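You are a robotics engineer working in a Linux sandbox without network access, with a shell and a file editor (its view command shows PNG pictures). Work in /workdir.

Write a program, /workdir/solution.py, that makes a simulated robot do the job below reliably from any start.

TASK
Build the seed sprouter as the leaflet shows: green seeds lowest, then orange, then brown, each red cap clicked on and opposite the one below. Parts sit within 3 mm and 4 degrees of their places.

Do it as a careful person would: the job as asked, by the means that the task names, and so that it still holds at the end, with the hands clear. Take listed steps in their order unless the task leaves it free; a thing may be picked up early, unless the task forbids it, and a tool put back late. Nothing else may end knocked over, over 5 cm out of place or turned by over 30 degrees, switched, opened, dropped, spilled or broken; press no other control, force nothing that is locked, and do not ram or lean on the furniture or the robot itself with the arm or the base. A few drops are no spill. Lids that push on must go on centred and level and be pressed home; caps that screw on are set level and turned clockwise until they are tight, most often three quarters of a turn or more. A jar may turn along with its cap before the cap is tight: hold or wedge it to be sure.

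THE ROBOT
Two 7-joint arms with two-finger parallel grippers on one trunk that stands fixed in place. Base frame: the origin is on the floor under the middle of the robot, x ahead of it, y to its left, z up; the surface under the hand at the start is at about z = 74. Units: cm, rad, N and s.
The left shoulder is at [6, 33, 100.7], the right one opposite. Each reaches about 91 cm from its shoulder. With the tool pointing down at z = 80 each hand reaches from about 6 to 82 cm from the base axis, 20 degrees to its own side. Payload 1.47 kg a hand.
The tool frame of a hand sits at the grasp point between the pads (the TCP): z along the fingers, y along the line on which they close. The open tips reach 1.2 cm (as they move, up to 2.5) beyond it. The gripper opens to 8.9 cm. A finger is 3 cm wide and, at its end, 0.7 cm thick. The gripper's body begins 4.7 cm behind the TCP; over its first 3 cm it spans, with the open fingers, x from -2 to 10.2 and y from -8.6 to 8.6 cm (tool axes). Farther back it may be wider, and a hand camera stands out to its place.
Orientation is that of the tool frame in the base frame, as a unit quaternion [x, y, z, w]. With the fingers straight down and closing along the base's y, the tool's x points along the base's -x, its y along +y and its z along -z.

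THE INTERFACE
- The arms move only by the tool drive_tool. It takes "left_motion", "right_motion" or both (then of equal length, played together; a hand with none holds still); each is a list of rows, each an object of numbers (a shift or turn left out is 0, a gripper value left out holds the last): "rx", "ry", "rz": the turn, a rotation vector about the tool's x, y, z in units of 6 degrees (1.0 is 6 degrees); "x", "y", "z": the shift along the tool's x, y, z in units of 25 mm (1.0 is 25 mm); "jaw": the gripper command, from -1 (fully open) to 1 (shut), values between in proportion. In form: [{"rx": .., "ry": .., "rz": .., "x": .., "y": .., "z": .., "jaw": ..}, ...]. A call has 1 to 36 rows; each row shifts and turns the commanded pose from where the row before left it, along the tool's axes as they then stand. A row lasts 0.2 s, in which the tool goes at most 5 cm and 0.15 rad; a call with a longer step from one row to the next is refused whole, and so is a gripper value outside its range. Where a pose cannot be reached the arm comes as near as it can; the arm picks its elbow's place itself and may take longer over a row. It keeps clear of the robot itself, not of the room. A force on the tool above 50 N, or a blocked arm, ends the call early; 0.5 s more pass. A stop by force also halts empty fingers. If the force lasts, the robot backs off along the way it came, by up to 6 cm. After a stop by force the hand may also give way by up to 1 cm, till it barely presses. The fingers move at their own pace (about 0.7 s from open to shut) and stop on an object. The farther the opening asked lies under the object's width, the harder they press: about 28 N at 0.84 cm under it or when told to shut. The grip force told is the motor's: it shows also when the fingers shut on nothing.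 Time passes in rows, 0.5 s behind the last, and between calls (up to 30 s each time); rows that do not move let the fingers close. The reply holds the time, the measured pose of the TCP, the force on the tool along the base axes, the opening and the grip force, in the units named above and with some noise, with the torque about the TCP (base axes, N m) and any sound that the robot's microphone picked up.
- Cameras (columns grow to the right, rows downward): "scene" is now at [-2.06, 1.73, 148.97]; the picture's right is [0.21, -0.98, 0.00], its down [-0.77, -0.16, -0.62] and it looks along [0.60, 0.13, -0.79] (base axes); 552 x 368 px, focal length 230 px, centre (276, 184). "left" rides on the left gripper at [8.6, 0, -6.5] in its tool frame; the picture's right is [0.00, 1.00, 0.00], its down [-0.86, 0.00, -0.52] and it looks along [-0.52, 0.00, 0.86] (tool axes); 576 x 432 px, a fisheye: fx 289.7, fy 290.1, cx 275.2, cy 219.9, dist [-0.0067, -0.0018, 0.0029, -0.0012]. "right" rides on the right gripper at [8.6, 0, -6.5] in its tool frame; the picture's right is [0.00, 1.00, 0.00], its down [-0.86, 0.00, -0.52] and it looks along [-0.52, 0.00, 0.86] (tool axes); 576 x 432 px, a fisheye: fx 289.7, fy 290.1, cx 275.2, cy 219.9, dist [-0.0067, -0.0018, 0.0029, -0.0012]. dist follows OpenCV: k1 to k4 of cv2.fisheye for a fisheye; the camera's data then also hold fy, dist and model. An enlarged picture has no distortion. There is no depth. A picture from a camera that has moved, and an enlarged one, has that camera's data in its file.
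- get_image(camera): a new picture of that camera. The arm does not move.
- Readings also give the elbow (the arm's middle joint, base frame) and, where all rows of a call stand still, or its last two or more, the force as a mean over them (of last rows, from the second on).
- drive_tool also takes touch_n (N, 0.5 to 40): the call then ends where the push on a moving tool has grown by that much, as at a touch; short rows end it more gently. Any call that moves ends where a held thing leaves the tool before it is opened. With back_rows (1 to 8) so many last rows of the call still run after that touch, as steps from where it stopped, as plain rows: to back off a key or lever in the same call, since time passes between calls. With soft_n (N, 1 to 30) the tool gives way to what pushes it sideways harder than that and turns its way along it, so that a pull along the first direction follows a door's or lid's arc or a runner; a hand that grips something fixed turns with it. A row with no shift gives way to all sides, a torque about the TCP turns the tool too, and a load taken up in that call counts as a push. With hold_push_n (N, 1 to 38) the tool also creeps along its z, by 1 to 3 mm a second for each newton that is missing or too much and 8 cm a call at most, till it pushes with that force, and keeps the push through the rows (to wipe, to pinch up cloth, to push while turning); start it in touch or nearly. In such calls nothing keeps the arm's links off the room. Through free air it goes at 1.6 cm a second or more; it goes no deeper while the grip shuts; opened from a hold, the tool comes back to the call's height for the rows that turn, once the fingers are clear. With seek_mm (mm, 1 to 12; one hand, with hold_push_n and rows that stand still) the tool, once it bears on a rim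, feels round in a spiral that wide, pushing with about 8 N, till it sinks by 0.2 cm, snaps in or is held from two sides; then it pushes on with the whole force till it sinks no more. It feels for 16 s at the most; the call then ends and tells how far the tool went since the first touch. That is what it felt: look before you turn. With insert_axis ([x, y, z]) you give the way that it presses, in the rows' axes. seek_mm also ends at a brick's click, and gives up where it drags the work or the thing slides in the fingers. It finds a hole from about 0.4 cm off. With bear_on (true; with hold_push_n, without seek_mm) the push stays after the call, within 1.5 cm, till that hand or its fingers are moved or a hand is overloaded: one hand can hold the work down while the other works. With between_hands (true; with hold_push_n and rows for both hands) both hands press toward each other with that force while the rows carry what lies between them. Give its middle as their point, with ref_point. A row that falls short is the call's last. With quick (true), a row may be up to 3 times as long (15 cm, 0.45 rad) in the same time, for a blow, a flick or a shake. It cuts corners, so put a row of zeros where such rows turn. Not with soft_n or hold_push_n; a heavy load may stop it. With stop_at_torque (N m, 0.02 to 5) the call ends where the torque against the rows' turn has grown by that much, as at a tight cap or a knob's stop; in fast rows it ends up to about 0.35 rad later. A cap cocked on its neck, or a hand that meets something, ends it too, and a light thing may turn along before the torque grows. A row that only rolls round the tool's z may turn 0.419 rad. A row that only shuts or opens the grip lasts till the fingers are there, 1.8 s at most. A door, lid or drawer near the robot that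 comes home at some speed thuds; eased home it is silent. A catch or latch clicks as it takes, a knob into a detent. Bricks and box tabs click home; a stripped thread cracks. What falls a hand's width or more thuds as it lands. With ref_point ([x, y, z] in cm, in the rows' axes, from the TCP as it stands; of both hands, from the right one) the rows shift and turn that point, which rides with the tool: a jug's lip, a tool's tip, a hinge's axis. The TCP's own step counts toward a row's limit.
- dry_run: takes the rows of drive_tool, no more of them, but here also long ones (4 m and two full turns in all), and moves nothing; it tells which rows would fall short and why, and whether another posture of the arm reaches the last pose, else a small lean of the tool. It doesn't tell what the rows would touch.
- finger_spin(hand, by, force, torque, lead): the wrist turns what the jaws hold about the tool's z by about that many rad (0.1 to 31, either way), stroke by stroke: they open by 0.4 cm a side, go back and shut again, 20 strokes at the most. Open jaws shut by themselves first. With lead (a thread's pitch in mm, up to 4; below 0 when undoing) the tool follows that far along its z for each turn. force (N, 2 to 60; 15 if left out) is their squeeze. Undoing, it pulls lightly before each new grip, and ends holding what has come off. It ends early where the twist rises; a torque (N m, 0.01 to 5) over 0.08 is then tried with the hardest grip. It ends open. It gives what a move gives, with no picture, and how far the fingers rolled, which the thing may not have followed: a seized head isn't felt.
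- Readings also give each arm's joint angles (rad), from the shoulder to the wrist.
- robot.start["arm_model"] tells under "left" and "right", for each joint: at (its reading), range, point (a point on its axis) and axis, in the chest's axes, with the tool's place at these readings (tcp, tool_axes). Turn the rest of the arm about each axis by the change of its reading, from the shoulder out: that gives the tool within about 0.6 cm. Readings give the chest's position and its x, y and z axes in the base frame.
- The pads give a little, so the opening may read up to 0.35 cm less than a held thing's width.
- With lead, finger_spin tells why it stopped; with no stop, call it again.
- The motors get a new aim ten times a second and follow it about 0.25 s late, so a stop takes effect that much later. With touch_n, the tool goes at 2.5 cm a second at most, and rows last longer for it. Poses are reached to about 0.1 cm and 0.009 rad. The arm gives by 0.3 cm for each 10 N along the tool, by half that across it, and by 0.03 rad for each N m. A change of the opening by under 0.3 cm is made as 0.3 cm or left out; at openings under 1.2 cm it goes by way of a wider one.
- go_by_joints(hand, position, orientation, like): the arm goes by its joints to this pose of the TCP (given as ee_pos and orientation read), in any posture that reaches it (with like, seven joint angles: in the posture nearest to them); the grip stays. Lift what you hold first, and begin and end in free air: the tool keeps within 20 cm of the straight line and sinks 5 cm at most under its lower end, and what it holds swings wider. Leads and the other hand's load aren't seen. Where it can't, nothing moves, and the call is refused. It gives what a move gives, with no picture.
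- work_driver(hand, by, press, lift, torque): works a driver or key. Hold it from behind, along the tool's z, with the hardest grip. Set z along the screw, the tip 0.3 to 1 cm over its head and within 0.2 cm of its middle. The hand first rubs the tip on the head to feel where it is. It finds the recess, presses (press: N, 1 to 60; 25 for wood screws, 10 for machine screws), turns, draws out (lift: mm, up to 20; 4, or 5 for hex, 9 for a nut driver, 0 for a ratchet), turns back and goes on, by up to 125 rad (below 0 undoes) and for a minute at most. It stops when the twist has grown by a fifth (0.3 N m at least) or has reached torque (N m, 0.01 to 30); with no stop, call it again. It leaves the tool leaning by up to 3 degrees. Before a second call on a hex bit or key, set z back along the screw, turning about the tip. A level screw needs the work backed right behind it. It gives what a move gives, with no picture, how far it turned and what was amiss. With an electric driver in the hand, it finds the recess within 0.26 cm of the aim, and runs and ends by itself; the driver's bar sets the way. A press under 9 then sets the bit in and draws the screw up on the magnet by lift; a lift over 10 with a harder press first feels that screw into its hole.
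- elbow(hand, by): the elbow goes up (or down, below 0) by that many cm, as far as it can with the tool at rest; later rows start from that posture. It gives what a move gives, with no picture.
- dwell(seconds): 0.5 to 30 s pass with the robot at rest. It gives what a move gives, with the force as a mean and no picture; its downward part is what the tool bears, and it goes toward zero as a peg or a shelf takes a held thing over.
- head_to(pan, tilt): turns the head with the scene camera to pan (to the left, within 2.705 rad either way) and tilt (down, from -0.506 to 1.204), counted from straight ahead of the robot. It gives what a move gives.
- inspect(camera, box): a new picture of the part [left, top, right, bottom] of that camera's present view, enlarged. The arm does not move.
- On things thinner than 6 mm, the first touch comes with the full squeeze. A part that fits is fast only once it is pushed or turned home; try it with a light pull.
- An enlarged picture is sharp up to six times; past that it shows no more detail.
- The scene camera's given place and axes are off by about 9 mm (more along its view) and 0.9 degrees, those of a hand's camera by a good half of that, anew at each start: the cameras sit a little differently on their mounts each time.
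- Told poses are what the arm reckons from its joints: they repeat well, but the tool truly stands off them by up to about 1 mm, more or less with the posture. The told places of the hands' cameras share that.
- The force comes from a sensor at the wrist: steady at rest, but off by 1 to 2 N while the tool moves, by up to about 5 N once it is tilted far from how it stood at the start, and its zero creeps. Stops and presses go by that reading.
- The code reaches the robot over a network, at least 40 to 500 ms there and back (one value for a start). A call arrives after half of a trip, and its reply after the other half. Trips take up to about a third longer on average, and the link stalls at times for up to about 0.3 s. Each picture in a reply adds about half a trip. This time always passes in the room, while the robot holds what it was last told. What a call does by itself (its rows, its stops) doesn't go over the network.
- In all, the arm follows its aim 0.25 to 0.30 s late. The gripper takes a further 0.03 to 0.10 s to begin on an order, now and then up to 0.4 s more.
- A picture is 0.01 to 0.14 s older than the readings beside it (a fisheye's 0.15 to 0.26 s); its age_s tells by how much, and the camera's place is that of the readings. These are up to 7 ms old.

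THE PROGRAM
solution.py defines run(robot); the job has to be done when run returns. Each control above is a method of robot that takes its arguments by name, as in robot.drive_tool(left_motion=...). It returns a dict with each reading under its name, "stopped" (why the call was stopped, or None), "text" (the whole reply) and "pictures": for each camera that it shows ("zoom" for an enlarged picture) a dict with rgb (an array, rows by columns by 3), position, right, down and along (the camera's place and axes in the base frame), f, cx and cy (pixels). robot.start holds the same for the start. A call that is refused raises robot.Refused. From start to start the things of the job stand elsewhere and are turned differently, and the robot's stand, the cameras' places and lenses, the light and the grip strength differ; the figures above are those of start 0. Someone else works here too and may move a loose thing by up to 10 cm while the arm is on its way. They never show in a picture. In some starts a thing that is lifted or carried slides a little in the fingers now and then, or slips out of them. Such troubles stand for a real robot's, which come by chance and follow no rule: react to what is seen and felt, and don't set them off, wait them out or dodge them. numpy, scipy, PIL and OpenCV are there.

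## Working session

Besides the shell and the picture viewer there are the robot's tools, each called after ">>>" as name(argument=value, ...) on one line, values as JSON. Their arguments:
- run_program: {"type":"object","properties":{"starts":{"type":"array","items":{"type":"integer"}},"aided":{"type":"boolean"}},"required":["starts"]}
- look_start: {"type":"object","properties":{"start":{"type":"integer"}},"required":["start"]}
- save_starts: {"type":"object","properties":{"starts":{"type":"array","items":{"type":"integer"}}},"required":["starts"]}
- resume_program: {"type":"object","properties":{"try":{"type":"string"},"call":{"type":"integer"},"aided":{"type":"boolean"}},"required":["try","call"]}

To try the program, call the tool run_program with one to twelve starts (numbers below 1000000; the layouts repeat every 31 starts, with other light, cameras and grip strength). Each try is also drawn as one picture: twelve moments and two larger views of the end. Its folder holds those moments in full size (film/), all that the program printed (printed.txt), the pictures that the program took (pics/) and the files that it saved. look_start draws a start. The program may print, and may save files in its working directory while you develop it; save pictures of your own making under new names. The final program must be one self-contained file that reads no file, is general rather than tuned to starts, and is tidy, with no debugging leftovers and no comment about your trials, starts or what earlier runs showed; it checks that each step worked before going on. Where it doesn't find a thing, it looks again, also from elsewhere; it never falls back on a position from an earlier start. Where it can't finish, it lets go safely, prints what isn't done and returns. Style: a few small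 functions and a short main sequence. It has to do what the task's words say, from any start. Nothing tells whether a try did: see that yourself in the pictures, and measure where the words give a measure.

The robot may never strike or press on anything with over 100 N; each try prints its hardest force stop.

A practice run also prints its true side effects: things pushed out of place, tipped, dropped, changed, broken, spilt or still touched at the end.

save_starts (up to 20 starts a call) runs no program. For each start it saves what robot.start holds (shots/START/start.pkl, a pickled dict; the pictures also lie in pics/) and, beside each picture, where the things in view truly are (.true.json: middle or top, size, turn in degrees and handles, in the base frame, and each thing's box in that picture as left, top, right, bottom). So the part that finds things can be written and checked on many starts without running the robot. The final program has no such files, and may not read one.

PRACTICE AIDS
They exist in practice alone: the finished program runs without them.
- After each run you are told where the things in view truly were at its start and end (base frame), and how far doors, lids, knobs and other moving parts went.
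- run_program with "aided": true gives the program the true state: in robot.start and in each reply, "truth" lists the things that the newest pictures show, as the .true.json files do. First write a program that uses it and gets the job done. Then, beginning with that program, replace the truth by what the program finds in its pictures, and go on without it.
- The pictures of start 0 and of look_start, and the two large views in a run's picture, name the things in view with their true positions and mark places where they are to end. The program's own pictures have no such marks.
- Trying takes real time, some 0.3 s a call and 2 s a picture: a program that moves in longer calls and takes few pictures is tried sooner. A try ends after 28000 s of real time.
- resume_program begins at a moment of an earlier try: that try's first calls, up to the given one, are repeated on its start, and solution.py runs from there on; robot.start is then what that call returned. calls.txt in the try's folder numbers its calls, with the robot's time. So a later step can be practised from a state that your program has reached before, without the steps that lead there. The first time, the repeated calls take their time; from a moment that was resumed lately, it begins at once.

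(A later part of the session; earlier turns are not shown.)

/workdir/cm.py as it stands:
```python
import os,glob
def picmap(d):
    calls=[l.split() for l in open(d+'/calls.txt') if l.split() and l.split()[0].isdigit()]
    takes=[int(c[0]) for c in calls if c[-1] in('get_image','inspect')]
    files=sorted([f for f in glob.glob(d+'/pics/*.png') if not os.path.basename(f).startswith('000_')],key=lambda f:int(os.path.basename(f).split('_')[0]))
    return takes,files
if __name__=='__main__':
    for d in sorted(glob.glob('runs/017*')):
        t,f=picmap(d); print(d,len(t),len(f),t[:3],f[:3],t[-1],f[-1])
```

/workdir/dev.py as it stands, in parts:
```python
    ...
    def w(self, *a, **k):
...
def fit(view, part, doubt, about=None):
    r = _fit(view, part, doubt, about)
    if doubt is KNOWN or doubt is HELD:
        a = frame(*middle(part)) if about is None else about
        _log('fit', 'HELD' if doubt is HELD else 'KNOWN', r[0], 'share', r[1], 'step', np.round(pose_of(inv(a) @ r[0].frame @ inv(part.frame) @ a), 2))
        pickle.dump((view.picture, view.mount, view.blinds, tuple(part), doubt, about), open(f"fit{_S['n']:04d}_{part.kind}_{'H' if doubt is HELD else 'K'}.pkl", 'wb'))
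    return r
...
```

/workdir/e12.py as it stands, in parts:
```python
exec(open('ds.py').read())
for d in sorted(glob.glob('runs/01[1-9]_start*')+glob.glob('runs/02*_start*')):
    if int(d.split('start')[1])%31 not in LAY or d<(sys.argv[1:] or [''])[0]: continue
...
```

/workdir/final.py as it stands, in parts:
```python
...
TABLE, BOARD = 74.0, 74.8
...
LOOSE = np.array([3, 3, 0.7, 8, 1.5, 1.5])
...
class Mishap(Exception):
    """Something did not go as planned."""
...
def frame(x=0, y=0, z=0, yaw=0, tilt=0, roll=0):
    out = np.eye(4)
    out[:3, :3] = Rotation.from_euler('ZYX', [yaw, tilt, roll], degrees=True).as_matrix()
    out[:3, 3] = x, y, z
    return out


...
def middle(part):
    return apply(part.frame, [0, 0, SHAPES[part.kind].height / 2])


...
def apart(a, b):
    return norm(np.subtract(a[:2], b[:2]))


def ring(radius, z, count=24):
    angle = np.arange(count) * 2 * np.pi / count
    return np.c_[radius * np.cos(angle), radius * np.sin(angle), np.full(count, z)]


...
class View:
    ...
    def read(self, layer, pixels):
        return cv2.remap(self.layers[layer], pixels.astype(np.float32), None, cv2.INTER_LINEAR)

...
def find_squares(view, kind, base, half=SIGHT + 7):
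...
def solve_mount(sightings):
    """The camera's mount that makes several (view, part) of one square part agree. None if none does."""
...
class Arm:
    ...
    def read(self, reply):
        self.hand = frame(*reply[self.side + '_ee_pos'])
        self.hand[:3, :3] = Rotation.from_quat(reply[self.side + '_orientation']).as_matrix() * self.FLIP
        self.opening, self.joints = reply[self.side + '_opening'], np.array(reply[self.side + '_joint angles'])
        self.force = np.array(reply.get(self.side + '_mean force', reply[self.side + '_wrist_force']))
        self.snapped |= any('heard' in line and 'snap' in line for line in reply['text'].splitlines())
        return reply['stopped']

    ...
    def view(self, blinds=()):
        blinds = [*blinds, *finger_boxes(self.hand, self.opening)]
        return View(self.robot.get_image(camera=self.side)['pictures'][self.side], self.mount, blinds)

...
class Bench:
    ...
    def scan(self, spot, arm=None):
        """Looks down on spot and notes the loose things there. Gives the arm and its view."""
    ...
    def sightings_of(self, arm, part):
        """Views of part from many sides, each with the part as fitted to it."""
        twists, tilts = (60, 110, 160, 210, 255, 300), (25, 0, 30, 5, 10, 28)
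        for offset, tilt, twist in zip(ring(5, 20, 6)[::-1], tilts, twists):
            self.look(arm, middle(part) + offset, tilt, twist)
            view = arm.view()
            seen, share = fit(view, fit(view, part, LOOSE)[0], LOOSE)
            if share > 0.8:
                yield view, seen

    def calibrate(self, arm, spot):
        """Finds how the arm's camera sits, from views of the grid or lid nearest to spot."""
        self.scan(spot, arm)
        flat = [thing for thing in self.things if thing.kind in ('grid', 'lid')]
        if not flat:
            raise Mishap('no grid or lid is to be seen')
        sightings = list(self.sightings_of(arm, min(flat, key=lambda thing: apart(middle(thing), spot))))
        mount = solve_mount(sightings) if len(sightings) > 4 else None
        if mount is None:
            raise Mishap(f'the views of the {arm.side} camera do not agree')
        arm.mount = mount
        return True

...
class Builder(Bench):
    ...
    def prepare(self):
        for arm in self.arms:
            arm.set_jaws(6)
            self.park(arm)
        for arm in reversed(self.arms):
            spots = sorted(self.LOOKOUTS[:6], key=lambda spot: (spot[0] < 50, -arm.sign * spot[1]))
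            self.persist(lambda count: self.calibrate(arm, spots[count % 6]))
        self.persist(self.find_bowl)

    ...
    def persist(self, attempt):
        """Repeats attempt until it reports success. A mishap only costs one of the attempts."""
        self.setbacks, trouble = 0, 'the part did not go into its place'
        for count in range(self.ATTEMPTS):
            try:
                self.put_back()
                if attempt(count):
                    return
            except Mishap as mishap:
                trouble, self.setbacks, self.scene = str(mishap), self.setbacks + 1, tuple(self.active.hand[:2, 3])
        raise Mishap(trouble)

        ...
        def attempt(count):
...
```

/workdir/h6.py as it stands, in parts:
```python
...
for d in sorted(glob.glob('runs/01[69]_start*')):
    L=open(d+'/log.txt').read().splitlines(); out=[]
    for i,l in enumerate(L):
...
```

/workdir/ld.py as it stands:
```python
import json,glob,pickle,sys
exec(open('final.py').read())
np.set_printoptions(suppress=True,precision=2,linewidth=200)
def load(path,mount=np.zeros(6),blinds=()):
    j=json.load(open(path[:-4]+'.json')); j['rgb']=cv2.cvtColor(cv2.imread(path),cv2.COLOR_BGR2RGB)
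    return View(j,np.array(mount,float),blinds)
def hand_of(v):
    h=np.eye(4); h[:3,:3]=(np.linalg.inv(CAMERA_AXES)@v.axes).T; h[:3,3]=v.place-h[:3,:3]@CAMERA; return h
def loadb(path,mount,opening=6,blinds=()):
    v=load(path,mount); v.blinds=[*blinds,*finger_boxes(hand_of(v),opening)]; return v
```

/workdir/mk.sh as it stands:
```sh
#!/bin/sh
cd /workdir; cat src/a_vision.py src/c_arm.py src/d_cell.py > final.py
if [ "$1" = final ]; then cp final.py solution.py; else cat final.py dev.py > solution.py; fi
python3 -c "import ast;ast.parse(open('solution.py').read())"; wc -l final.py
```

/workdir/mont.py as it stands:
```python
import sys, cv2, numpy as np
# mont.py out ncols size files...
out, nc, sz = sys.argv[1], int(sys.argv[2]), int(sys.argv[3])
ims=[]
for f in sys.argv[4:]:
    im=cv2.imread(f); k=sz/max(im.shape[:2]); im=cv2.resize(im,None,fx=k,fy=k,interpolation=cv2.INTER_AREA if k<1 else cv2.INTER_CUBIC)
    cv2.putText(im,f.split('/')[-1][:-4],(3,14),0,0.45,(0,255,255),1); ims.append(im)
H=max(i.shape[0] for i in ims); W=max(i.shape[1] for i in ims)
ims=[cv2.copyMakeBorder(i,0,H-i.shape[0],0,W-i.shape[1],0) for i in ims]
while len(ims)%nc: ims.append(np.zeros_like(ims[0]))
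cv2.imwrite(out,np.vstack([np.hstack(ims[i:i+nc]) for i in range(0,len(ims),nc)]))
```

```bash
cd /workdir; nproc; cat > k2.py <<'EOF'
exec(open('ld.py').read())
from cm import picmap
import re, multiprocessing as mp, time
def job(a):
    d,n,spot,ok=a
    t,f=picmap(d)
    if n not in t: return None
    i=t.index(n); 
    if i<6: return None
    v=loadb(f[i-6],np.zeros(6))
    th=find_squares(v,'grid',BOARD)+find_squares(v,'lid',BOARD)
    vs=[loadb(x,np.zeros(6)) for x in f[i-5:i+1]]
    if not th: return None
    c=np.mean([w.eye for w in vs],0)
    P=min(th,key=lambda p:apart(middle(p),c))
    if apart(middle(P),c)>9: return None
    out=[]
    for mode in (0,1):
        S=[];sh=[]
        for v in vs:
            if mode==0: seen,share=fit(v,fit(v,P,LOOSE)[0],LOOSE)
            else:
                tries=[fit(v,P._replace(frame=frame(*s)@P.frame),LOOSE) for s in ring(0.7,0,6)]
                seen,share=fit(v,max(tries,key=lambda p:p[1])[0],LOOSE)
            sh.append(share)
            if share>0.8:S.append((v,seen))
        out.append((len(S),solve_mount(S) if len(S)>4 else None,np.round(sh,2)))
    return d,n,P.kind,ok,out
jobs=[]
for d in sorted(glob.glob('runs/01[5-9]*')+glob.glob('runs/02*')):
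    try: L=open(d+'/log.txt').read().splitlines()
    except: continue
    for l in L:
        if '< calibrate' in l or 'MISHAP calibrate' in l: jobs.append((d,int(l.split()[0]),None,'MISHAP' not in l))
print(len(jobs))
with mp.Pool() as p:
    for r in p.imap(job,jobs):
        if r:
            d,n,k,ok,o=r
            diff=np.abs(o[0][1]-o[1][1]).round(2) if o[0][1] is not None and o[1][1] is not None else None
            if o[0][0]<6 or o[1][0]<6 or diff is None or diff.max()>0.1: print(d[5:],n,k,ok,o[0][0],o[1][0],o[1][2],diff,o[1][1] is not None)
            else: print('.',end='')
EOF
time OMP_NUM_THREADS=1 python3 k2.py
```

```text
2
92
.....................................................019_start64 25 grid True 4 6 [1.   1.   1.   0.99 1.   0.99] None True
019_start64 50 lid True 5 6 [0.97 0.99 1.   1.   1.   1.  ] [0.02 0.02 0.02 0.07 0.05 0.02] True
..........................022_start97 26 grid False 3 6 [1.   0.99 0.99 0.99 1.   0.99] None True
022_start97 47 lid False 4 4 [0.98 0.76 0.99 0.6  1.   1.  ] None False
022_start97 68 lid False 4 4 [1.   0.   1.   0.78 1.   0.99] None False
022_start97 89 grid False 4 6 [1. 1. 1. 1. 1. 1.] None True
022_start97 110 grid True 5 6 [1.   1.   1.   0.98 1.   0.99] [0.04 0.   0.02 0.02 0.1  0.05] True
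..022_start99 49 lid True 5 6 [0.83 1.   1.   0.99 1.   0.97] [0.03 0.05 0.02 0.15 0.04 0.09] True
real	6m35.332s
user	12m51.794s
sys	0m6.538s
```

```bash
cd /workdir; python3 - <<'EOF'
p='src/d_cell.py'; s=open(p).read()
old=s[s.index("            view = arm.view()\n            seen, share = fit(view, fit(view, part, LOOSE)[0], LOOSE)"):s.index("        mount = solve_mount(sightings)")]
new='''            view = arm.view()
            rough = [fit(view, part._replace(frame=frame(*shift) @ part.frame), LOOSE) for shift in ring(0.7, 0, 6)]
            seen, share = fit(view, max(rough, key=lambda pair: pair[1])[0], LOOSE)
            if share > 0.8:
                yield view, seen

    def calibrate(self, arm, count):
        """Finds how the arm's camera sits, from views of a grid or the lid. Each count picks another one."""
        spots = sorted(self.LOOKOUTS[:6], key=lambda spot: (spot[0] < 50, -arm.sign * spot[1]))
        self.scan(spots[count % 6], arm)
        flat = [thing for thing in self.things if thing.kind in ('grid', 'lid')]
        if not flat:
            raise Mishap('no grid or lid is to be seen')
        flat.sort(key=lambda thing: apart(middle(thing), spots[0]))
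        sightings = list(self.sightings_of(arm, flat[count % len(flat)]))
'''
s=s.replace(old,new)
old2='''            spots = sorted(self.LOOKOUTS[:6], key=lambda spot: (spot[0] < 50, -arm.sign * spot[1]))
            self.persist(lambda count: self.calibrate(arm, spots[count % 6]))
'''
assert old2 in s
s=s.replace(old2,'''            self.persist(lambda count: self.calibrate(arm, count))
''')
open(p,'w').write(s)
EOF
./mk.sh; grep -l Traceback runs/*/log.txt; awk 'length>120' final.py; python3 -m pyflakes final.py 2>&1 | head; python3 - <<'EOF'
import ast,re
s=open('/workdir/final.py').read()
t=ast.parse(s)
for n in ast.walk(t):
    if isinstance(n,(ast.FunctionDef,ast.ClassDef)):
        c=len(re.findall(r'\b'+n.name+r'\b',s))
        if c<2: print('unused',n.name)
        if isinstance(n,ast.FunctionDef) and n.end_lineno-n.lineno>24: print('long',n.name,n.end_lineno-n.lineno)
for n in set(re.findall(r'\b[A-Z][A-Z_]{2,}\b',s)):
    if len(re.findall(r'\b'+n+r'\b',s))<2: print('const',n)
EOF
cat sm.sh; grep -h "MISHAP" runs/022*/log.txt | sed 's/^ *[0-9]* *//' | sort | uniq -c
```

```text
1135 final.py
python3.13: No module named pyflakes
long trace_side 26
const MORPH_ELLIPSE
const MORPH_OPEN
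const MORPH_CLOSE
const RETR_EXTERNAL
const MORPH_TOPHAT
const INTER_LINEAR
const CHAIN_APPROX_NONE
#!/bin/sh
for d in runs/$1_start*; do echo "== $d"; grep -e MISHAP -e '~ drive' -e REFUSED -e Error -e '> install' $d/log.txt | grep -v -e snap -e 'left the tool' | sed -e 's/!! MISHAP/!!/' -e 's/> install //' -e 's/ None//' -e 's/  */ /g' | cut -c1-110 | tr '\n' ';' | cut -c1-${2:-1500}; echo; done
      4 !! MISHAP calibrate the views of the right camera do not agree
      1 !! MISHAP fit_in the cap slipped out of the fingers
      4 !! MISHAP fit_in the grid slipped out of the fingers
      1 !! MISHAP fit_in the lid slipped out of the fingers
      1 !! MISHAP set_down the cap slipped out of the fingers
      1 !! MISHAP take the cap slipped out of the fingers
      1 !! MISHAP take the fingers missed the cap
      1 !! MISHAP take the fingers missed the grid
      1 !! MISHAP take the grid slipped out of the fingers
```

```bash
cd /workdir; python3 - <<'EOF'
p='src/d_cell.py'; s=open(p).read()
old='''"""Repeats attempt until it reports success. A mishap only costs one of the attempts."""'''
new='''"""Repeats attempt until it reports success. A mishap or a fit with no solution only costs one attempt."""'''
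assert old in s; s=s.replace(old,new)
old='''            except Mishap as mishap:
                trouble, self.setbacks'''
assert old in s; s=s.replace(old,'''            except (Mishap, ValueError) as mishap:
                trouble, self.setbacks''')
open(p,'w').write(s)
EOF
./mk.sh; awk 'length>120' final.py
```

```text
1135 final.py
```

>>> run_program(starts=[97,125,126,127,129,131,133,135,136,137,138,139], aided=true)

```text
start 97: the program ran to its end; ended at 1139 s after 468 calls; force stops 0; side effects: none; picture: runs/023_start97/film.png
truly, at the start (base frame, cm): drip bowl middle [64.3, 12.4, 76.2], turned 174.0 degrees; sprouting tier middle [51.9, 44.8, 77.1], turned -89.0 degrees; bean seed grid middle [49.1, -3.8, 76.1], turned 135.0 degrees; sprouting tier middle [52.3, 29.4, 77.1], turned -89.0 degrees; lentil seed grid middle [68.7, -3.8, 76.1], turned -90.0 degrees; sprouting tier middle [68.7, 47.2, 77.1], turned -21.0 degrees; radish seed grid middle [68.1, -16.8, 76.1], turned -173.0 degrees; sprouter lid middle [67.7, 29.8, 76.4], turned -89.0 degrees; siphon cap middle [47.6, -14.9, 75.7], turned 169.0 degrees; siphon cap middle [44.2, -23.9, 74.9], turned -93.0 degrees; siphon cap middle [56.3, -19.2, 76.0], turned -90.0 degrees; seed board middle [61.0, -11.5, 74.4], turned -90.0 degrees; tier board middle [59.8, 37.3, 74.4], turned -89.0 degrees
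truly, at the end (base frame, cm): drip bowl middle [64.3, 12.2, 76.2], turned 175.0 degrees; sprouting tier middle [64.4, 12.2, 84.2], turned 85.0 degrees; sprouting tier middle [64.4, 12.2, 80.2], turned -95.0 degrees; sprouting tier middle [64.3, 12.3, 88.2], turned -95.0 degrees; sprouter lid middle [64.3, 12.2, 91.5], turned -95.0 degrees; siphon cap middle [64.0, 8.9, 87.8], turned -106.0 degrees; tier board middle [59.8, 37.3, 74.4], turned -89.0 degrees
truly, parts that move: light switch rocker turns from -7 (shut) to 7 (open) degrees: -7 at the start, -7 to -7 on the way, -7 at the end
calls 468 cpu 114

start 125: the program ran to its end; ended at 957 s after 469 calls; force stops 0; side effects: none; picture: runs/023_start125/film.png
truly, at the start (base frame, cm): drip bowl middle [57.7, 27.7, 76.2], turned -89.0 degrees; sprouting tier middle [53.2, 59.2, 77.1], turned -92.0 degrees; bean seed grid middle [47.5, 13.1, 76.1], turned -12.0 degrees; sprouting tier middle [48.3, 43.8, 77.1], turned -1.0 degrees; lentil seed grid middle [64.3, 13.0, 76.1], turned 71.0 degrees; sprouting tier middle [68.5, 58.7, 77.1], turned -92.0 degrees; radish seed grid middle [73.0, -6.3, 76.1], turned -170.0 degrees; sprouter lid middle [68.1, 43.3, 76.4], turned -92.0 degrees; siphon cap middle [46.7, 0.0, 75.7], turned -18.0 degrees; siphon cap middle [40.4, -7.2, 74.9], turned 173.0 degrees; siphon cap middle [59.3, -7.7, 75.7], turned 62.0 degrees; seed board middle [61.0, 3.5, 74.4], turned -90.0 degrees; tier board middle [60.6, 51.2, 74.4], turned -92.0 degrees
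truly, at the end (base frame, cm): drip bowl middle [58.1, 28.1, 76.2], turned -89.0 degrees; sprouting tier middle [58.2, 28.2, 84.2], turned -179.0 degrees; sprouting tier middle [58.2, 28.1, 80.2], turned 1.0 degrees; sprouting tier middle [58.2, 28.1, 88.2], turned 1.0 degrees; sprouter lid middle [58.2, 28.1, 91.5], turned -89.0 degrees; siphon cap middle [61.6, 28.2, 87.8], turned -26.0 degrees; tier board middle [60.6, 51.2, 74.4], turned -92.0 degrees
truly, parts that move: light switch rocker turns from -7 (shut) to 7 (open) degrees: -7 at the start, -7 to -7 on the way, -7 at the end
calls 469 cpu 110

start 126: the program ran to its end; ended at 1036 s after 511 calls; force stops 0; side effects: none; picture: runs/023_start126/film.png
truly, at the start (base frame, cm): drip bowl middle [63.9, 17.9, 76.2], turned 89.0 degrees; sprouting tier middle [47.9, 50.4, 77.1], turned -84.0 degrees; bean seed grid middle [53.3, 1.2, 76.1], turned -90.0 degrees; sprouting tier middle [49.5, 35.1, 77.1], turned -84.0 degrees; lentil seed grid middle [67.3, -0.7, 76.1], turned -4.0 degrees; sprouting tier middle [63.2, 52.1, 77.1], turned -84.0 degrees; radish seed grid middle [68.3, -17.4, 76.1], turned 75.0 degrees; sprouter lid middle [64.8, 36.7, 76.4], turned -84.0 degrees; siphon cap middle [56.9, -13.5, 75.7], turned -163.0 degrees; siphon cap middle [54.1, -24.8, 74.9], turned -76.0 degrees; siphon cap middle [56.5, -17.7, 75.7], turned -40.0 degrees; seed board middle [61.0, -6.5, 74.4], turned -90.0 degrees; tier board middle [56.4, 43.6, 74.4], turned -84.0 degrees
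truly, at the end (base frame, cm): drip bowl middle [63.9, 17.9, 76.2], turned 90.0 degrees; sprouting tier middle [64.0, 17.9, 84.2], turned 90.0 degrees; sprouting tier middle [64.0, 17.8, 80.2], turned -90.0 degrees; sprouting tier middle [64.0, 17.9, 88.2], turned -90.0 degrees; sprouter lid middle [64.0, 17.9, 91.5], turned -90.0 degrees; siphon cap middle [64.0, 14.5, 87.8], turned -85.0 degrees; tier board middle [56.4, 43.6, 74.4], turned -84.0 degrees
truly, parts that move: light switch rocker turns from -7 (shut) to 7 (open) degrees: -7 at the start, -7 to -7 on the way, -7 at the end
calls 511 cpu 117

start 127: the program ran to its end; ended at 907 s after 467 calls; force stops 0; side effects: none; picture: runs/023_start127/film.png
truly, at the start (base frame, cm): drip bowl middle [57.5, 27.2, 76.2], turned 75.0 degrees; sprouting tier middle [55.6, 59.3, 77.1], turned -87.0 degrees; bean seed grid middle [58.3, 11.2, 76.1], turned -90.0 degrees; sprouting tier middle [51.7, 45.3, 77.1], turned 178.0 degrees; lentil seed grid middle [73.7, 11.2, 76.1], turned -90.0 degrees; sprouting tier middle [74.5, 61.9, 77.1], turned 157.0 degrees; radish seed grid middle [77.7, -8.4, 76.1], turned -77.0 degrees; sprouter lid middle [71.9, 44.7, 76.4], turned -87.0 degrees; siphon cap middle [55.3, -3.4, 75.7], turned 41.0 degrees; siphon cap middle [55.3, -9.6, 75.7], turned 68.0 degrees; siphon cap middle [61.3, -4.2, 76.0], turned -90.0 degrees; seed board middle [66.0, 3.5, 74.4], turned -90.0 degrees; tier board middle [63.7, 52.0, 74.4], turned -87.0 degrees
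truly, at the end (base frame, cm): drip bowl middle [57.6, 27.6, 76.2], turned 75.0 degrees; sprouting tier middle [57.5, 27.7, 84.2], turned -15.0 degrees; sprouting tier middle [57.6, 27.6, 80.2], turned 165.0 degrees; sprouting tier middle [57.5, 27.7, 88.2], turned 165.0 degrees; sprouter lid middle [57.4, 27.7, 91.5], turned -105.0 degrees; siphon cap middle [54.2, 28.6, 87.8], turned -75.0 degrees; tier board middle [63.7, 52.0, 74.4], turned -87.0 degrees
truly, parts that move: light switch rocker turns from -7 (shut) to 7 (open) degrees: -7 at the start, -7 to -7 on the way, -7 at the end
calls 467 cpu 116

start 129: the program ran to its end; ended at 1604 s after 655 calls; force stops 0; side effects: none; picture: runs/023_start129/film.png
truly, at the start (base frame, cm): drip bowl middle [62.5, 28.0, 76.2], turned -90.0 degrees; sprouting tier middle [54.1, 60.3, 77.1], turned -85.0 degrees; bean seed grid middle [58.5, 12.8, 76.1], turned -90.0 degrees; sprouting tier middle [52.8, 44.0, 77.1], turned 129.0 degrees; lentil seed grid middle [73.9, 12.8, 76.1], turned -90.0 degrees; sprouting tier middle [71.4, 64.4, 77.1], turned 39.0 degrees; radish seed grid middle [78.8, -7.4, 76.1], turned -23.0 degrees; sprouter lid middle [70.9, 46.5, 76.4], turned -85.0 degrees; siphon cap middle [56.5, 4.2, 75.7], turned -158.0 degrees; siphon cap middle [49.2, -5.6, 74.9], turned -166.0 degrees; siphon cap middle [67.3, -0.4, 75.7], turned -4.0 degrees; seed board middle [66.2, 5.1, 74.4], turned -90.0 degrees; tier board middle [62.5, 53.4, 74.4], turned -85.0 degrees
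truly, at the end (base frame, cm): drip bowl middle [63.1, 27.7, 76.2], turned -90.0 degrees; sprouting tier middle [63.1, 27.8, 84.2], turned -90.0 degrees; sprouting tier middle [63.1, 27.8, 80.2], turned 90.0 degrees; sprouting tier middle [63.0, 27.8, 88.2], turned 89.0 degrees; sprouter lid middle [63.0, 27.8, 91.5], turned -90.0 degrees; siphon cap middle [63.1, 31.2, 87.8], turned -111.0 degrees; tier board middle [62.5, 53.4, 74.4], turned -85.0 degrees
truly, parts that move: light switch rocker turns from -7 (shut) to 7 (open) degrees: -7 at the start, -7 to -7 on the way, -7 at the end
calls 655 cpu 149

start 131: the program ran to its end; ended at 981 s after 435 calls; force stops 0; side effects: none; picture: runs/023_start131/film.png
truly, at the start (base frame, cm): drip bowl middle [63.8, 18.5, 76.2], turned -7.0 degrees; sprouting tier middle [53.3, 50.2, 77.1], turned -90.0 degrees; bean seed grid middle [51.1, 2.0, 76.1], turned -145.0 degrees; sprouting tier middle [46.6, 34.2, 77.1], turned 53.0 degrees; lentil seed grid middle [68.7, 1.2, 76.1], turned -90.0 degrees; sprouting tier middle [68.7, 50.2, 77.1], turned -90.0 degrees; radish seed grid middle [68.7, -14.2, 76.1], turned -90.0 degrees; sprouter lid middle [65.2, 35.9, 76.4], turned 82.0 degrees; siphon cap middle [57.5, -9.9, 75.7], turned 74.0 degrees; siphon cap middle [43.2, -23.9, 74.9], turned -152.0 degrees; siphon cap middle [56.3, -14.2, 76.0], turned -90.0 degrees; tier board middle [61.0, 42.5, 74.4], turned -90.0 degrees; seed board middle [61.0, -6.5, 74.4], turned -90.0 degrees; sprouter leaflet middle [88.0, 20.2, 87.3], turned -92.0 degrees
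truly, at the end (base frame, cm): drip bowl middle [64.2, 18.4, 76.2], turned -8.0 degrees; sprouting tier middle [64.2, 18.5, 84.2], turned -98.0 degrees; sprouting tier middle [64.2, 18.4, 80.2], turned 82.0 degrees; sprouting tier middle [64.2, 18.4, 88.2], turned 82.0 degrees; sprouter lid middle [64.3, 18.3, 91.5], turned 82.0 degrees; siphon cap middle [64.7, 21.8, 87.8], turned -97.0 degrees; tier board middle [61.0, 42.5, 74.4], turned -90.0 degrees
truly, parts that move: light switch rocker turns from -7 (shut) to 7 (open) degrees: -7 at the start, -7 to -7 on the way, -7 at the end
calls 435 cpu 102

start 133: the program ran to its end; ended at 1023 s after 501 calls; force stops 0; side effects: none; picture: runs/023_start133/film.png
truly, at the start (base frame, cm): drip bowl middle [54.6, 22.4, 76.2], turned -1.0 degrees; sprouting tier middle [53.3, 55.2, 77.1], turned -90.0 degrees; bean seed grid middle [53.3, 6.2, 76.1], turned -90.0 degrees; sprouting tier middle [46.6, 39.0, 77.1], turned 120.0 degrees; lentil seed grid middle [68.7, 6.2, 76.1], turned -90.0 degrees; sprouting tier middle [67.3, 57.7, 77.1], turned -1.0 degrees; radish seed grid middle [68.0, -7.2, 76.1], turned -171.0 degrees; sprouter lid middle [68.7, 39.8, 76.4], turned -90.0 degrees; siphon cap middle [53.8, -3.0, 75.7], turned -85.0 degrees; siphon cap middle [40.6, -10.8, 74.9], turned -41.0 degrees; siphon cap middle [58.9, -4.6, 75.7], turned -155.0 degrees; seed board middle [61.0, -1.5, 74.4], turned -90.0 degrees
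truly, at the end (base frame, cm): drip bowl middle [54.3, 22.8, 76.2], turned -1.0 degrees; sprouting tier middle [54.4, 22.9, 84.2], turned -91.0 degrees; sprouting tier middle [54.3, 22.8, 80.2], turned 89.0 degrees; sprouting tier middle [54.3, 22.9, 88.2], turned 89.0 degrees; sprouter lid middle [54.2, 22.9, 91.5], turned -91.0 degrees; siphon cap middle [54.4, 26.3, 87.8], turned -121.0 degrees; tier board middle [61.0, 47.5, 74.4], turned -90.0 degrees
calls 501 cpu 113

start 135: the program ran to its end; ended at 986 s after 426 calls; force stops 0; side effects: none; picture: runs/023_start135/film.png
truly, at the start (base frame, cm): drip bowl middle [54.5, 27.0, 76.2], turned -7.0 degrees; sprouting tier middle [48.8, 58.5, 77.1], turned -90.0 degrees; bean seed grid middle [53.3, 11.2, 76.1], turned -90.0 degrees; sprouting tier middle [48.8, 43.1, 77.1], turned -90.0 degrees; lentil seed grid middle [70.5, 11.8, 76.1], turned -98.0 degrees; sprouting tier middle [64.9, 60.6, 77.1], turned 5.0 degrees; radish seed grid middle [72.1, -4.6, 76.1], turned 0.0 degrees; sprouter lid middle [64.2, 43.2, 76.4], turned -90.0 degrees; siphon cap middle [42.1, 8.9, 74.9], turned 144.0 degrees; siphon cap middle [44.4, -6.3, 74.9], turned -89.0 degrees; siphon cap middle [56.3, -4.2, 76.0], turned -90.0 degrees; seed board middle [61.0, 3.5, 74.4], turned -90.0 degrees
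truly, at the end (base frame, cm): drip bowl middle [54.6, 27.0, 76.2], turned -8.0 degrees; sprouting tier middle [54.7, 27.0, 84.2], turned 82.0 degrees; sprouting tier middle [54.7, 26.9, 80.2], turned -98.0 degrees; sprouting tier middle [54.8, 26.9, 88.2], turned -98.0 degrees; sprouter lid middle [54.7, 26.9, 91.5], turned -98.0 degrees; siphon cap middle [54.3, 23.5, 87.8], turned -39.0 degrees; tier board middle [56.5, 50.9, 74.4], turned -90.0 degrees
calls 426 cpu 95

start 136: the program ran to its end; ended at 1147 s after 484 calls; force stops 0; side effects: none; picture: runs/023_start136/film.png
truly, at the start (base frame, cm): drip bowl middle [57.5, 13.0, 76.2], turned -90.0 degrees; sprouting tier middle [47.9, 45.2, 77.1], turned -82.0 degrees; bean seed grid middle [53.3, -3.8, 76.1], turned -90.0 degrees; sprouting tier middle [47.1, 28.3, 77.1], turned -24.0 degrees; lentil seed grid middle [70.7, -2.0, 76.1], turned -81.0 degrees; sprouting tier middle [65.4, 49.8, 77.1], turned -120.0 degrees; radish seed grid middle [73.0, -21.0, 76.1], turned 38.0 degrees; sprouter lid middle [65.4, 32.1, 76.4], turned -82.0 degrees; siphon cap middle [44.1, -7.9, 74.9], turned 163.0 degrees; siphon cap middle [48.0, -24.2, 75.7], turned -21.0 degrees; siphon cap middle [58.8, -16.2, 75.7], turned 46.0 degrees; seed board middle [61.0, -11.5, 74.4], turned -90.0 degrees; tier board middle [56.7, 38.6, 74.4], turned -82.0 degrees
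truly, at the end (base frame, cm): drip bowl middle [57.5, 12.9, 76.2], turned -90.0 degrees; sprouting tier middle [57.6, 12.9, 84.2], turned 90.0 degrees; sprouting tier middle [57.6, 12.9, 80.2], turned -90.0 degrees; sprouting tier middle [57.6, 13.0, 88.2], turned -90.0 degrees; sprouter lid middle [57.5, 13.0, 91.5], turned -90.0 degrees; siphon cap middle [57.6, 9.6, 87.8], turned 1.0 degrees; tier board middle [56.7, 38.6, 74.4], turned -82.0 degrees
calls 484 cpu 114

start 137: the program ran to its end; ended at 1003 s after 478 calls; force stops 0; side effects: none; picture: runs/023_start137/film.png
truly, at the start (base frame, cm): drip bowl middle [59.2, 17.0, 76.2], turned -91.0 degrees; sprouting tier middle [49.3, 48.5, 77.1], turned -91.0 degrees; bean seed grid middle [53.0, 2.0, 76.1], turned -91.0 degrees; sprouting tier middle [49.1, 33.1, 77.1], turned -91.0 degrees; lentil seed grid middle [66.1, 3.1, 76.1], turned 180.0 degrees; sprouting tier middle [66.8, 50.4, 77.1], turned -52.0 degrees; radish seed grid middle [71.4, -17.7, 76.1], turned -22.0 degrees; sprouter lid middle [64.5, 33.0, 76.4], turned -91.0 degrees; siphon cap middle [53.8, -8.5, 75.7], turned 18.0 degrees; siphon cap middle [50.2, -19.2, 75.7], turned 3.0 degrees; siphon cap middle [56.4, -17.3, 75.7], turned -84.0 degrees; seed board middle [60.5, -5.9, 74.4], turned -91.0 degrees; tier board middle [56.9, 40.8, 74.4], turned -91.0 degrees
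truly, at the end (base frame, cm): drip bowl middle [59.4, 16.9, 76.2], turned -92.0 degrees; sprouting tier middle [59.5, 17.0, 84.2], turned 88.0 degrees; sprouting tier middle [59.5, 16.9, 80.2], turned -92.0 degrees; sprouting tier middle [59.4, 17.0, 88.2], turned -92.0 degrees; sprouter lid middle [59.4, 17.0, 91.5], turned -92.0 degrees; siphon cap middle [59.3, 13.6, 87.8], turned -107.0 degrees; tier board middle [56.9, 40.8, 74.4], turned -91.0 degrees
truly, parts that move: light switch rocker turns from -7 (shut) to 7 (open) degrees: -7 at the start, -7 to -7 on the way, -7 at the end
calls 478 cpu 103

start 138: the program ran to its end; ended at 898 s after 440 calls; force stops 0; side effects: none; picture: runs/023_start138/film.png
truly, at the start (base frame, cm): drip bowl middle [58.7, 8.4, 76.2], turned -15.0 degrees; sprouting tier middle [47.5, 41.5, 77.1], turned -81.0 degrees; bean seed grid middle [51.6, -6.8, 76.1], turned 92.0 degrees; sprouting tier middle [46.8, 24.5, 77.1], turned 11.0 degrees; lentil seed grid middle [68.7, -8.8, 76.1], turned -90.0 degrees; sprouting tier middle [67.3, 44.2, 77.1], turned -101.0 degrees; radish seed grid middle [68.6, -27.3, 76.1], turned -73.0 degrees; sprouter lid middle [65.0, 28.6, 76.4], turned -81.0 degrees; siphon cap middle [56.3, -17.4, 75.7], turned -30.0 degrees; siphon cap middle [43.6, -35.2, 74.9], turned -114.0 degrees; siphon cap middle [56.3, -24.2, 76.0], turned -90.0 degrees; seed board middle [61.0, -16.5, 74.4], turned -90.0 degrees; tier board middle [56.3, 35.1, 74.4], turned -81.0 degrees
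truly, at the end (base frame, cm): drip bowl middle [59.2, 8.5, 76.2], turned -14.0 degrees; sprouting tier middle [59.3, 8.6, 84.2], turned -104.0 degrees; sprouting tier middle [59.2, 8.5, 80.2], turned 76.0 degrees; sprouting tier middle [59.3, 8.6, 88.2], turned 76.0 degrees; sprouter lid middle [59.3, 8.7, 91.5], turned -104.0 degrees; siphon cap middle [60.1, 11.9, 87.8], turned -21.0 degrees; tier board middle [56.3, 35.1, 74.4], turned -81.0 degrees
truly, parts that move: light switch rocker turns from -7 (shut) to 7 (open) degrees: -7 at the start, -7 to -7 on the way, -7 at the end
calls 440 cpu 101

start 139: the program ran to its end; ended at 1242 s after 587 calls; force stops 0; side effects: none; picture: runs/023_start139/film.png
truly, at the start (base frame, cm): drip bowl middle [56.1, 18.2, 76.2], turned -88.0 degrees; sprouting tier middle [53.3, 50.2, 77.1], turned -90.0 degrees; bean seed grid middle [47.7, 2.4, 76.1], turned 93.0 degrees; sprouting tier middle [50.1, 33.8, 77.1], turned -24.0 degrees; lentil seed grid middle [66.7, 0.0, 76.1], turned 91.0 degrees; sprouting tier middle [71.3, 54.6, 77.1], turned 67.0 degrees; radish seed grid middle [68.1, -13.2, 76.1], turned -89.0 degrees; sprouter lid middle [68.7, 34.8, 76.4], turned -90.0 degrees; siphon cap middle [51.5, -10.4, 75.7], turned 95.0 degrees; siphon cap middle [54.2, -19.9, 75.7], turned 21.0 degrees; siphon cap middle [59.1, -8.7, 75.7], turned -145.0 degrees; seed board middle [60.3, -5.6, 74.4], turned -89.0 degrees; tier board middle [61.0, 42.5, 74.4], turned -90.0 degrees
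truly, at the end (base frame, cm): drip bowl middle [56.4, 17.9, 76.2], turned -88.0 degrees; sprouting tier middle [56.5, 18.0, 84.2], turned 92.0 degrees; sprouting tier middle [56.4, 17.9, 80.2], turned -88.0 degrees; sprouting tier middle [56.5, 18.0, 88.2], turned -88.0 degrees; sprouter lid middle [56.4, 18.0, 91.5], turned -88.0 degrees; siphon cap middle [56.6, 14.6, 87.8], turned -83.0 degrees; tier board middle [61.0, 42.5, 74.4], turned -90.0 degrees
calls 587 cpu 145
```

```bash
cd /workdir; ./sm.sh 023 700; for d in runs/023*; do echo -n "$(grep -c 'heard: snap' $d/log.txt) "; done; echo; grep -v -e press -e ' low ' runs/023_start129/log.txt | awk '$1>=300' | grep -e MISHAP -e install -e study -e inspect -e restage -e rake -e '~ drive' | cut -c1-170
```

```text
== runs/023_start125
 50 tier; 73 cap; 143 grid green; 166 tier; 189 cap; 260 grid orange; 283 tier; 293 !! take the tier is no longer where it was seen; 322 cap; 392 grid brown; 444 lid;

== runs/023_start126
 56 tier; 80 cap; 175 grid green; 198 tier; 221 cap; 291 grid orange; 314 tier; 338 cap; 436 grid brown; 486 lid;

== runs/023_start127
 52 tier; 75 cap; 145 grid green; 168 tier; 192 cap; 262 grid orange; 285 tier; 342 cap; 391 grid brown; 442 lid;

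== runs/023_start129
 8 !! calibrate no grid or lid is to be seen; 60 tier; 104 cap; 203 grid green; 215 !! take the grid slipped out of the fingers; 244 tier; 274 cap; 371 grid orange; 404 tier; 462 cap; 562 grid brown; 601 !! fit_in the grid slipped out of the fingers; 630 lid;

== runs/023_start131
 59 tier; 82 cap; 152 grid green; 175 tier; 199 cap; 268 grid orange; 291 tier; 315 cap; 358 grid brown; 410 lid;

== runs/023_start133
 57 tier; 88 cap; 157 grid green; 180 tier; 203 cap; 271 grid orange; 294 tier; 318 cap; 453 grid brown; 476 lid;

== runs/023_start135
 52 tier; 76 cap; 169 grid green; 192 tier; 216 cap; 285 grid orange; 308 tier; 332 cap; 373 grid brown; 399 lid;

== runs/023_start136
 57 tier; 80 cap; 175 grid green; 198 tier; 221 cap; 290 grid orange; 314 tier; 337 cap; 410 grid brown; 459 lid;

== runs/023_start137
 57 tier; 80 cap; 159 grid green; 182 tier; 205 cap; 282 grid orange; 305 tier; 329 cap; 402 grid brown; 452 lid;

== runs/023_start138
 56 tier; 79 cap; 150 grid green; 180 tier; 204 cap; 247 grid orange; 272 tier; 296 cap; 366 grid brown; 415 lid;

== runs/023_start139
 57 tier; 80 cap; 126 !! fit_in the cap slipped out of the fingers; 200 !! take the fingers missed the cap; 246 grid green; 258 !! take the grid slipped out of the fingers; 287 tier; 311 cap; 413 grid orange; 436 tier; 459 cap; 535 grid brown; 560 lid;

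== runs/023_start97
 57 tier; 81 cap; 99 !! take the fingers missed the cap; 201 grid green; 224 tier; 247 cap; 298 grid orange; 321 tier; 345 cap; 418 grid brown; 443 lid;

3 3 3 3 3 3 3 3 3 3 3 3 
 301  < inspect = None
 305  < study = cap(38.45 -1.29 74.82 | 99.5 88.8 0.0) err[-0.05  0.11 -0.08] -5.5 tt88
 324  < restage = True
 328  < inspect = None
 332  < study = cap(43.45 1.11 75.58 | 155.0 0.0 0.0) err[-0.05  0.11  0.38] -18.0 tt0
 354  < inspect = cap(62.99 24.27 83.72 | 94.4 4.4 0.0) err[-0.11 -0.13 -0.28] 42.4 tt0
 366   ~ drive_tool None heard: snap
 371  < inspect = cap(62.89 24.27 83.72 | 91.0 4.5 0.0) err[-0.11 -0.13 -0.08] 39.0 tt0
 371 > install grid orange
 374  < study = grid:orange(73.93 12.82 76.02 | -90.0 0.0 -0.2) err[ 0.03  0.02 -0.08] 0.0 tt0
 404  < inspect = grid:orange(62.90 27.81 83.79 | -90.2 -0.1 -0.1) err[-0.    0.01 -0.11] -0.2 tt0
 404 > install tier None
 441  < study = tier(71.35 64.34 77.01 | 39.3 0.4 -0.1) err[-0.05 -0.06 -0.09] 0.3 tt0
 462  < inspect = tier(63.09 27.64 88.07 | 89.8 0.2 0.1) err[-0.01 -0.06 -0.13] -0.2 tt0
 462 > install cap None
 466  < study = cap(67.28 0.07 75.77 | -3.7 89.1 0.0) err[-0.12  0.07  0.07] -1.7 tt89
 484  < restage = True
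 487  < inspect = None
 491  < study = cap(38.26 1.10 74.77 | -4.4 89.1 0.0) err[-0.14  0.1  -0.13] -2.4 tt89
 512  < restage = True
 517  < inspect = None
 521  < study = cap(43.63 -1.40 75.58 | 109.4 0.0 0.0) err[-0.07  0.1   0.38] 8.4 tt0
 543  < inspect = cap(63.13 31.10 87.72 | -92.5 4.4 0.0) err[-0.07  0.1  -0.28] 18.5 tt0
 557   ~ drive_tool None heard: snap
 562  < inspect = cap(62.83 31.13 87.74 | -86.6 4.6 0.0) err[-0.17  0.03 -0.06] 24.4 tt0
 562 > install grid brown
 565  < study = grid:brown(78.84 -7.33 76.03 | -23.2 0.3 -0.1) err[ 0.04  0.07 -0.07] -0.2 tt0
 584  < restage = True
 588  < inspect = None
 591  < study = grid:brown(40.87 3.78 75.16 | -23.1 0.3 0.0) err[-0.03 -0.02 -0.14] -0.1 tt0
 601   ~ drive_tool stopped in row 9 (left hand): the held thing left the tool heard: thud
 601   !! MISHAP fit_in the grid slipped out of the fingers
 604  < inspect = None
 610  < study = grid:brown(46.71 6.94 75.65 | 6.0 -2.0 -0.1) err[ 0.11  0.04 -0.15] -0.0 tt4
 630  < inspect = grid:brown(62.82 27.91 87.79 | 89.6 0.0 -0.2) err[ 0.02  0.01 -0.11] 0.6 tt0
 630 > install lid None
 633  < study = lid(70.85 46.42 76.25 | 5.6 -0.1 -0.0) err[-0.05 -0.08 -0.15] 0.6 tt0
 653  < inspect = lid(62.95 27.78 91.31 | -0.4 0.4 -0.2) err[-0.05 -0.02 -0.19] -0.4 tt0
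```

```bash
cd /workdir; grep -v -e press -e ' low ' runs/023_start129/log.txt | awk '$1<=104 || ($1>=404 && $1<=442)' | cut -c1-190; cat > k3.py <<'EOF'
import sys
from cm import picmap
t,f=picmap(sys.argv[1])
print(' '.join(x for n,x in zip(t,f) if any(int(a)<=n<=int(b) for a,b in (r.split('-') for r in sys.argv[2:]))))
EOF
python3 mont.py a.png 5 384 $(python3 k3.py runs/023_start129 1-12 405-441)
```

```text
   3 ~ joints [0.192, -0.717, -0.44, 2.379, -0.286, 1.438, -1.157]
   8  < scan (57, -12) right = (right, view) c49,-5 c67,1 c56,5
   8  !! MISHAP calibrate no grid or lid is to be seen
  11  < scan (56, 16) right = (right, view) c50,-5 c68,0 c57,5 gg59,13 b63,29
  29 < calibrate right 1 = True [ 0.62  0.77  0.03  0.08 -0.16  0.27]
  34  < scan (56, 46) left = (left, view) t53,44 t54,60 l71,46 b63,28 c50,-5 c68,0 c57,5 gg59,13
  52 < calibrate left 0 = True [ 0.17  0.2  -0.09  0.03 -0.13 -0.09]
  56 < scan (52.79, -16.07) = (right, view) c49,-6 c56,4 t53,44 t54,60 l71,46 b63,28 c68,0 gg59,13
  60  < scan [62.69 27.98 76.12] = (left, view) gg59,13 l71,46 b62,28 c49,-6 c56,4 t53,44 t54,60 c68,0
  60 < study = bowl(62.45 27.97 76.10 | 0.1 0.2 -0.2) err[-0.05 -0.03 -0.1 ] 0.1 tt0
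  60 > install tier None
  63   < scan [53.01 44.03 76.9 ] = (left, view) t53,44 t54,60 l71,46 gg59,13 c49,-6 c56,4 c68,0
  63  < study = tier(52.81 43.98 77.02 | 129.0 0.1 -0.3) err[ 0.01 -0.02 -0.08] 0.0 tt0
  64  < plan = left grip[ 5.9  0.   5.  90.   0.   0. ] goal[62.4 28.  77.8 90.1  0.   0. ]
  67   fit KNOWN tier(52.81 43.90 77.05 | 129.1 0.0 -0.2) err[ 0.01 -0.1  -0.05] 0.1 tt0 share 0.72 step [ 0.   -0.08  0.03  0.1   0.13 -0.01]
  69   < feel [  49.1   48.5   79.8 -140.9    0.2    0. ] = -0.02 off [-0.01 -0.  ] F [ 0.4 -0.1  0.1]
  74   fit HELD tier(50.84 22.00 88.90 | 90.0 -0.1 0.7) err[-0.06 -0.1  -0.  ] 0.0 tt1 share 0.81 step [-0.05 -0.    0.06 -0.11 -0.35 -0.08]
  74   fit HELD tier(50.83 21.97 88.82 | 90.2 0.6 0.6) err[-0.07 -0.13 -0.08] 0.2 tt1 share 0.79 step [-0.01  0.01  0.42  0.04 -0.27  0.61]
  74   fit HELD tier(50.62 22.02 87.90 | 90.1 0.0 1.0) err[-0.28 -0.08 -1.  ] 0.1 tt1 share 0.30 step [ 0.17 -0.03  0.05  0.03 -0.71  0.02]
  74   fit HELD tier(50.81 21.99 87.34 | 90.1 0.0 0.3) err[-0.09 -0.11 -1.56] 0.1 tt1 share 0.00 step [ 0.  0. -0.  0.  0. -0.]
  74   fit KNOWN bowl(62.49 28.00 76.14 | 0.2 0.0 0.0) err[-0.01 -0.   -0.06] 0.2 tt0 share 1.00 step [0.04 0.03 0.04 0.11 0.   0.01]
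  77   hook stopped in row 17 (left hand): the force on the tool changed off [ 0.02 -0.04  0.81] F [-0.1 -0.2  0. ]
  78   < feel [  62.4   33.9   81.9 -179.9    0.6    0.1] 0.14 = 1.81 off [ 0.02 -0.03] F [-0.1 -0.2  0.5]
  81   fit HELD tier(50.89 22.08 88.51 | 89.9 -0.8 1.3) err[-0.01 -0.02  0.11] -0.1 tt1 share 0.77 step [-0.04  0.02 -0.4  -0.2  -0.98 -0.96]
  81   fit HELD tier(50.87 22.05 88.43 | 89.9 -0.1 1.3) err[-0.03 -0.05  0.03] -0.1 tt1 share 0.79 step [-0.02  0.03 -0.05 -0.18 -0.97 -0.23]
  81   fit HELD tier(50.85 22.03 88.37 | 90.0 0.5 1.3) err[-0.05 -0.07 -0.03] 0.0 tt1 share 0.81 step [-0.    0.03  0.32 -0.11 -0.95  0.41]
  81   fit HELD tier(50.68 22.07 87.53 | 90.1 0.0 1.4) err[-0.22 -0.03 -0.87] 0.1 tt1 share 0.33 step [ 0.17  0.01  0.03 -0.03 -1.06 -0.07]
  81   fit KNOWN bowl(62.48 27.99 76.17 | 0.2 -0.0 0.0) err[-0.02 -0.01 -0.03] 0.2 tt0 share 0.99 step [-0.01 -0.01  0.03 -0.07 -0.01  0.  ]
  84   hook stopped in row 26 (left hand): the force on the tool changed off [-0.61  0.67  0.36] F [ 1.  -1.   0.9]
  85   < feel [  62.4   33.9   82.4 -179.9    1.2    1. ] 0.14 = 1.32 off [-0.61  0.57] F [ 0.8 -0.3  0.4]
  88   fit HELD tier(50.87 22.14 88.50 | 90.1 -1.2 1.5) err[-0.03 -0.06  0.1 ] 0.1 tt1 share 0.77 step [-0.03  0.02 -0.41 -0.21 -1.03 -0.97]
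  88   fit HELD tier(50.85 22.12 88.42 | 90.2 -0.5 1.5) err[-0.05 -0.08  0.02] 0.2 tt1 share 0.76 step [-0.01  0.03 -0.06 -0.18 -1.01 -0.27]
  88   fit HELD tier(50.83 22.09 88.34 | 90.2 0.3 1.4) err[-0.07 -0.11 -0.06] 0.2 tt1 share 0.74 step [ 0.02  0.02  0.28 -0.12 -0.97  0.49]
  88   fit HELD tier(50.67 22.13 87.53 | 90.4 -0.4 1.7) err[-0.23 -0.07 -0.87] 0.4 tt1 share 0.34 step [ 0.18  0.01  0.04  0.09 -1.22 -0.13]
  88   fit KNOWN bowl(62.13 28.32 76.14 | 0.4 0.0 -0.0) err[-0.07  0.02 -0.06] 0.4 tt0 share 0.99 step [-0.34  0.33 -0.02  0.26  0.   -0.01]
  91   hook stopped in row 19 (left hand): the force on the tool changed off [-0.01  0.04  0.64] F [-0.6 -0.1  2.7]
  92   < feel [  61.9   34.3   82.4 -179.6    1.2    1. ] 0.14 = 1.62 off [0.01 0.02] F [ 0.1  0.3 -0.3]
  95   fit HELD tier(50.75 22.42 88.88 | 90.4 -0.2 -0.0) err[ 0.15 -0.08  0.78] 0.4 tt1 share 0.32 step [-0.11  0.02 -0.03 -0.04  0.02 -0.23]
  95   fit HELD tier(50.59 22.48 88.10 | 90.3 -0.7 1.3) err[-0.01 -0.02  0.  ] 0.3 tt1 share 0.78 step [-0.01 -0.02 -0.25 -0.15 -1.32 -0.74]
  95   fit HELD tier(50.57 22.45 88.03 | 90.3 -0.0 1.2) err[-0.03 -0.05 -0.07] 0.3 tt1 share 0.78 step [ 0.01 -0.02  0.1  -0.11 -1.26 -0.04]
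  95   fit HELD tier(50.54 22.43 87.96 | 90.4 0.7 1.2) err[-0.06 -0.07 -0.14] 0.4 tt1 share 0.77 step [ 0.03 -0.03  0.45 -0.06 -1.25  0.68]
  95   fit KNOWN bowl(62.13 28.36 76.12 | 0.4 -0.0 0.0) err[-0.07  0.06 -0.08] 0.4 tt0 share 0.99 step [-0.    0.04 -0.02  0.02 -0.01  0.01]
  98   hook None off [ 0.02 -0.03  0.03] F [ 0.3  0.1 -0.6]
  99   < feel [  62.1   34.3   82.7 -179.6    1.5    0.7] 0.14 = 0.97 off [ 0.02 -0.01] F [ 0.7 -0.3  0.3]
 104  < inspect = tier(62.26 28.33 80.12 | 90.4 0.0 -0.0) err[-0.04 -0.07 -0.08] 0.4 tt0
 104 > install cap None
 404  < inspect = grid:orange(62.90 27.81 83.79 | -90.2 -0.1 -0.1) err[-0.    0.01 -0.11] -0.2 tt0
 404 > install tier None
 407  < scan (56, 46) = (left, view) l71,46 c67,-0
 410  < scan (56, 16) = (left, view) l71,46 c67,-0
 414  < scan (57, -12) = (right, view) c67,0 l71,46
 417  < scan (40, -22) = (right, view) c67,0 l71,46
 421  < scan (38, 8) = (left, view) c67,0 l71,46
 424  < scan (38, 38) = (left, view) c67,0 l71,46
 428  < scan (70, -28) = (right, view) c67,0 l71,46
 431  < scan (72, 0) = (right, view) c67,-0 gb79,-8 l71,46
 435  < scan (70, 30) = (left, view) l71,46 c67,-0 gb79,-8
 438  < scan (66, 60) = (left, view) t71,64 l71,46 c67,-0 gb79,-8
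 441   < scan [71.4  64.39 76.91] = (left, view) t71,64 l71,46 c67,-0 gb79,-8
 441  < study = tier(71.35 64.34 77.01 | 39.3 0.4 -0.1) err[-0.05 -0.06 -0.09] 0.3 tt0
 442  < plan = left grip[-5.9  0.   5.  90.   0.   0. ] goal[63.  27.8 85.8 89.8  0.   0. ]
```

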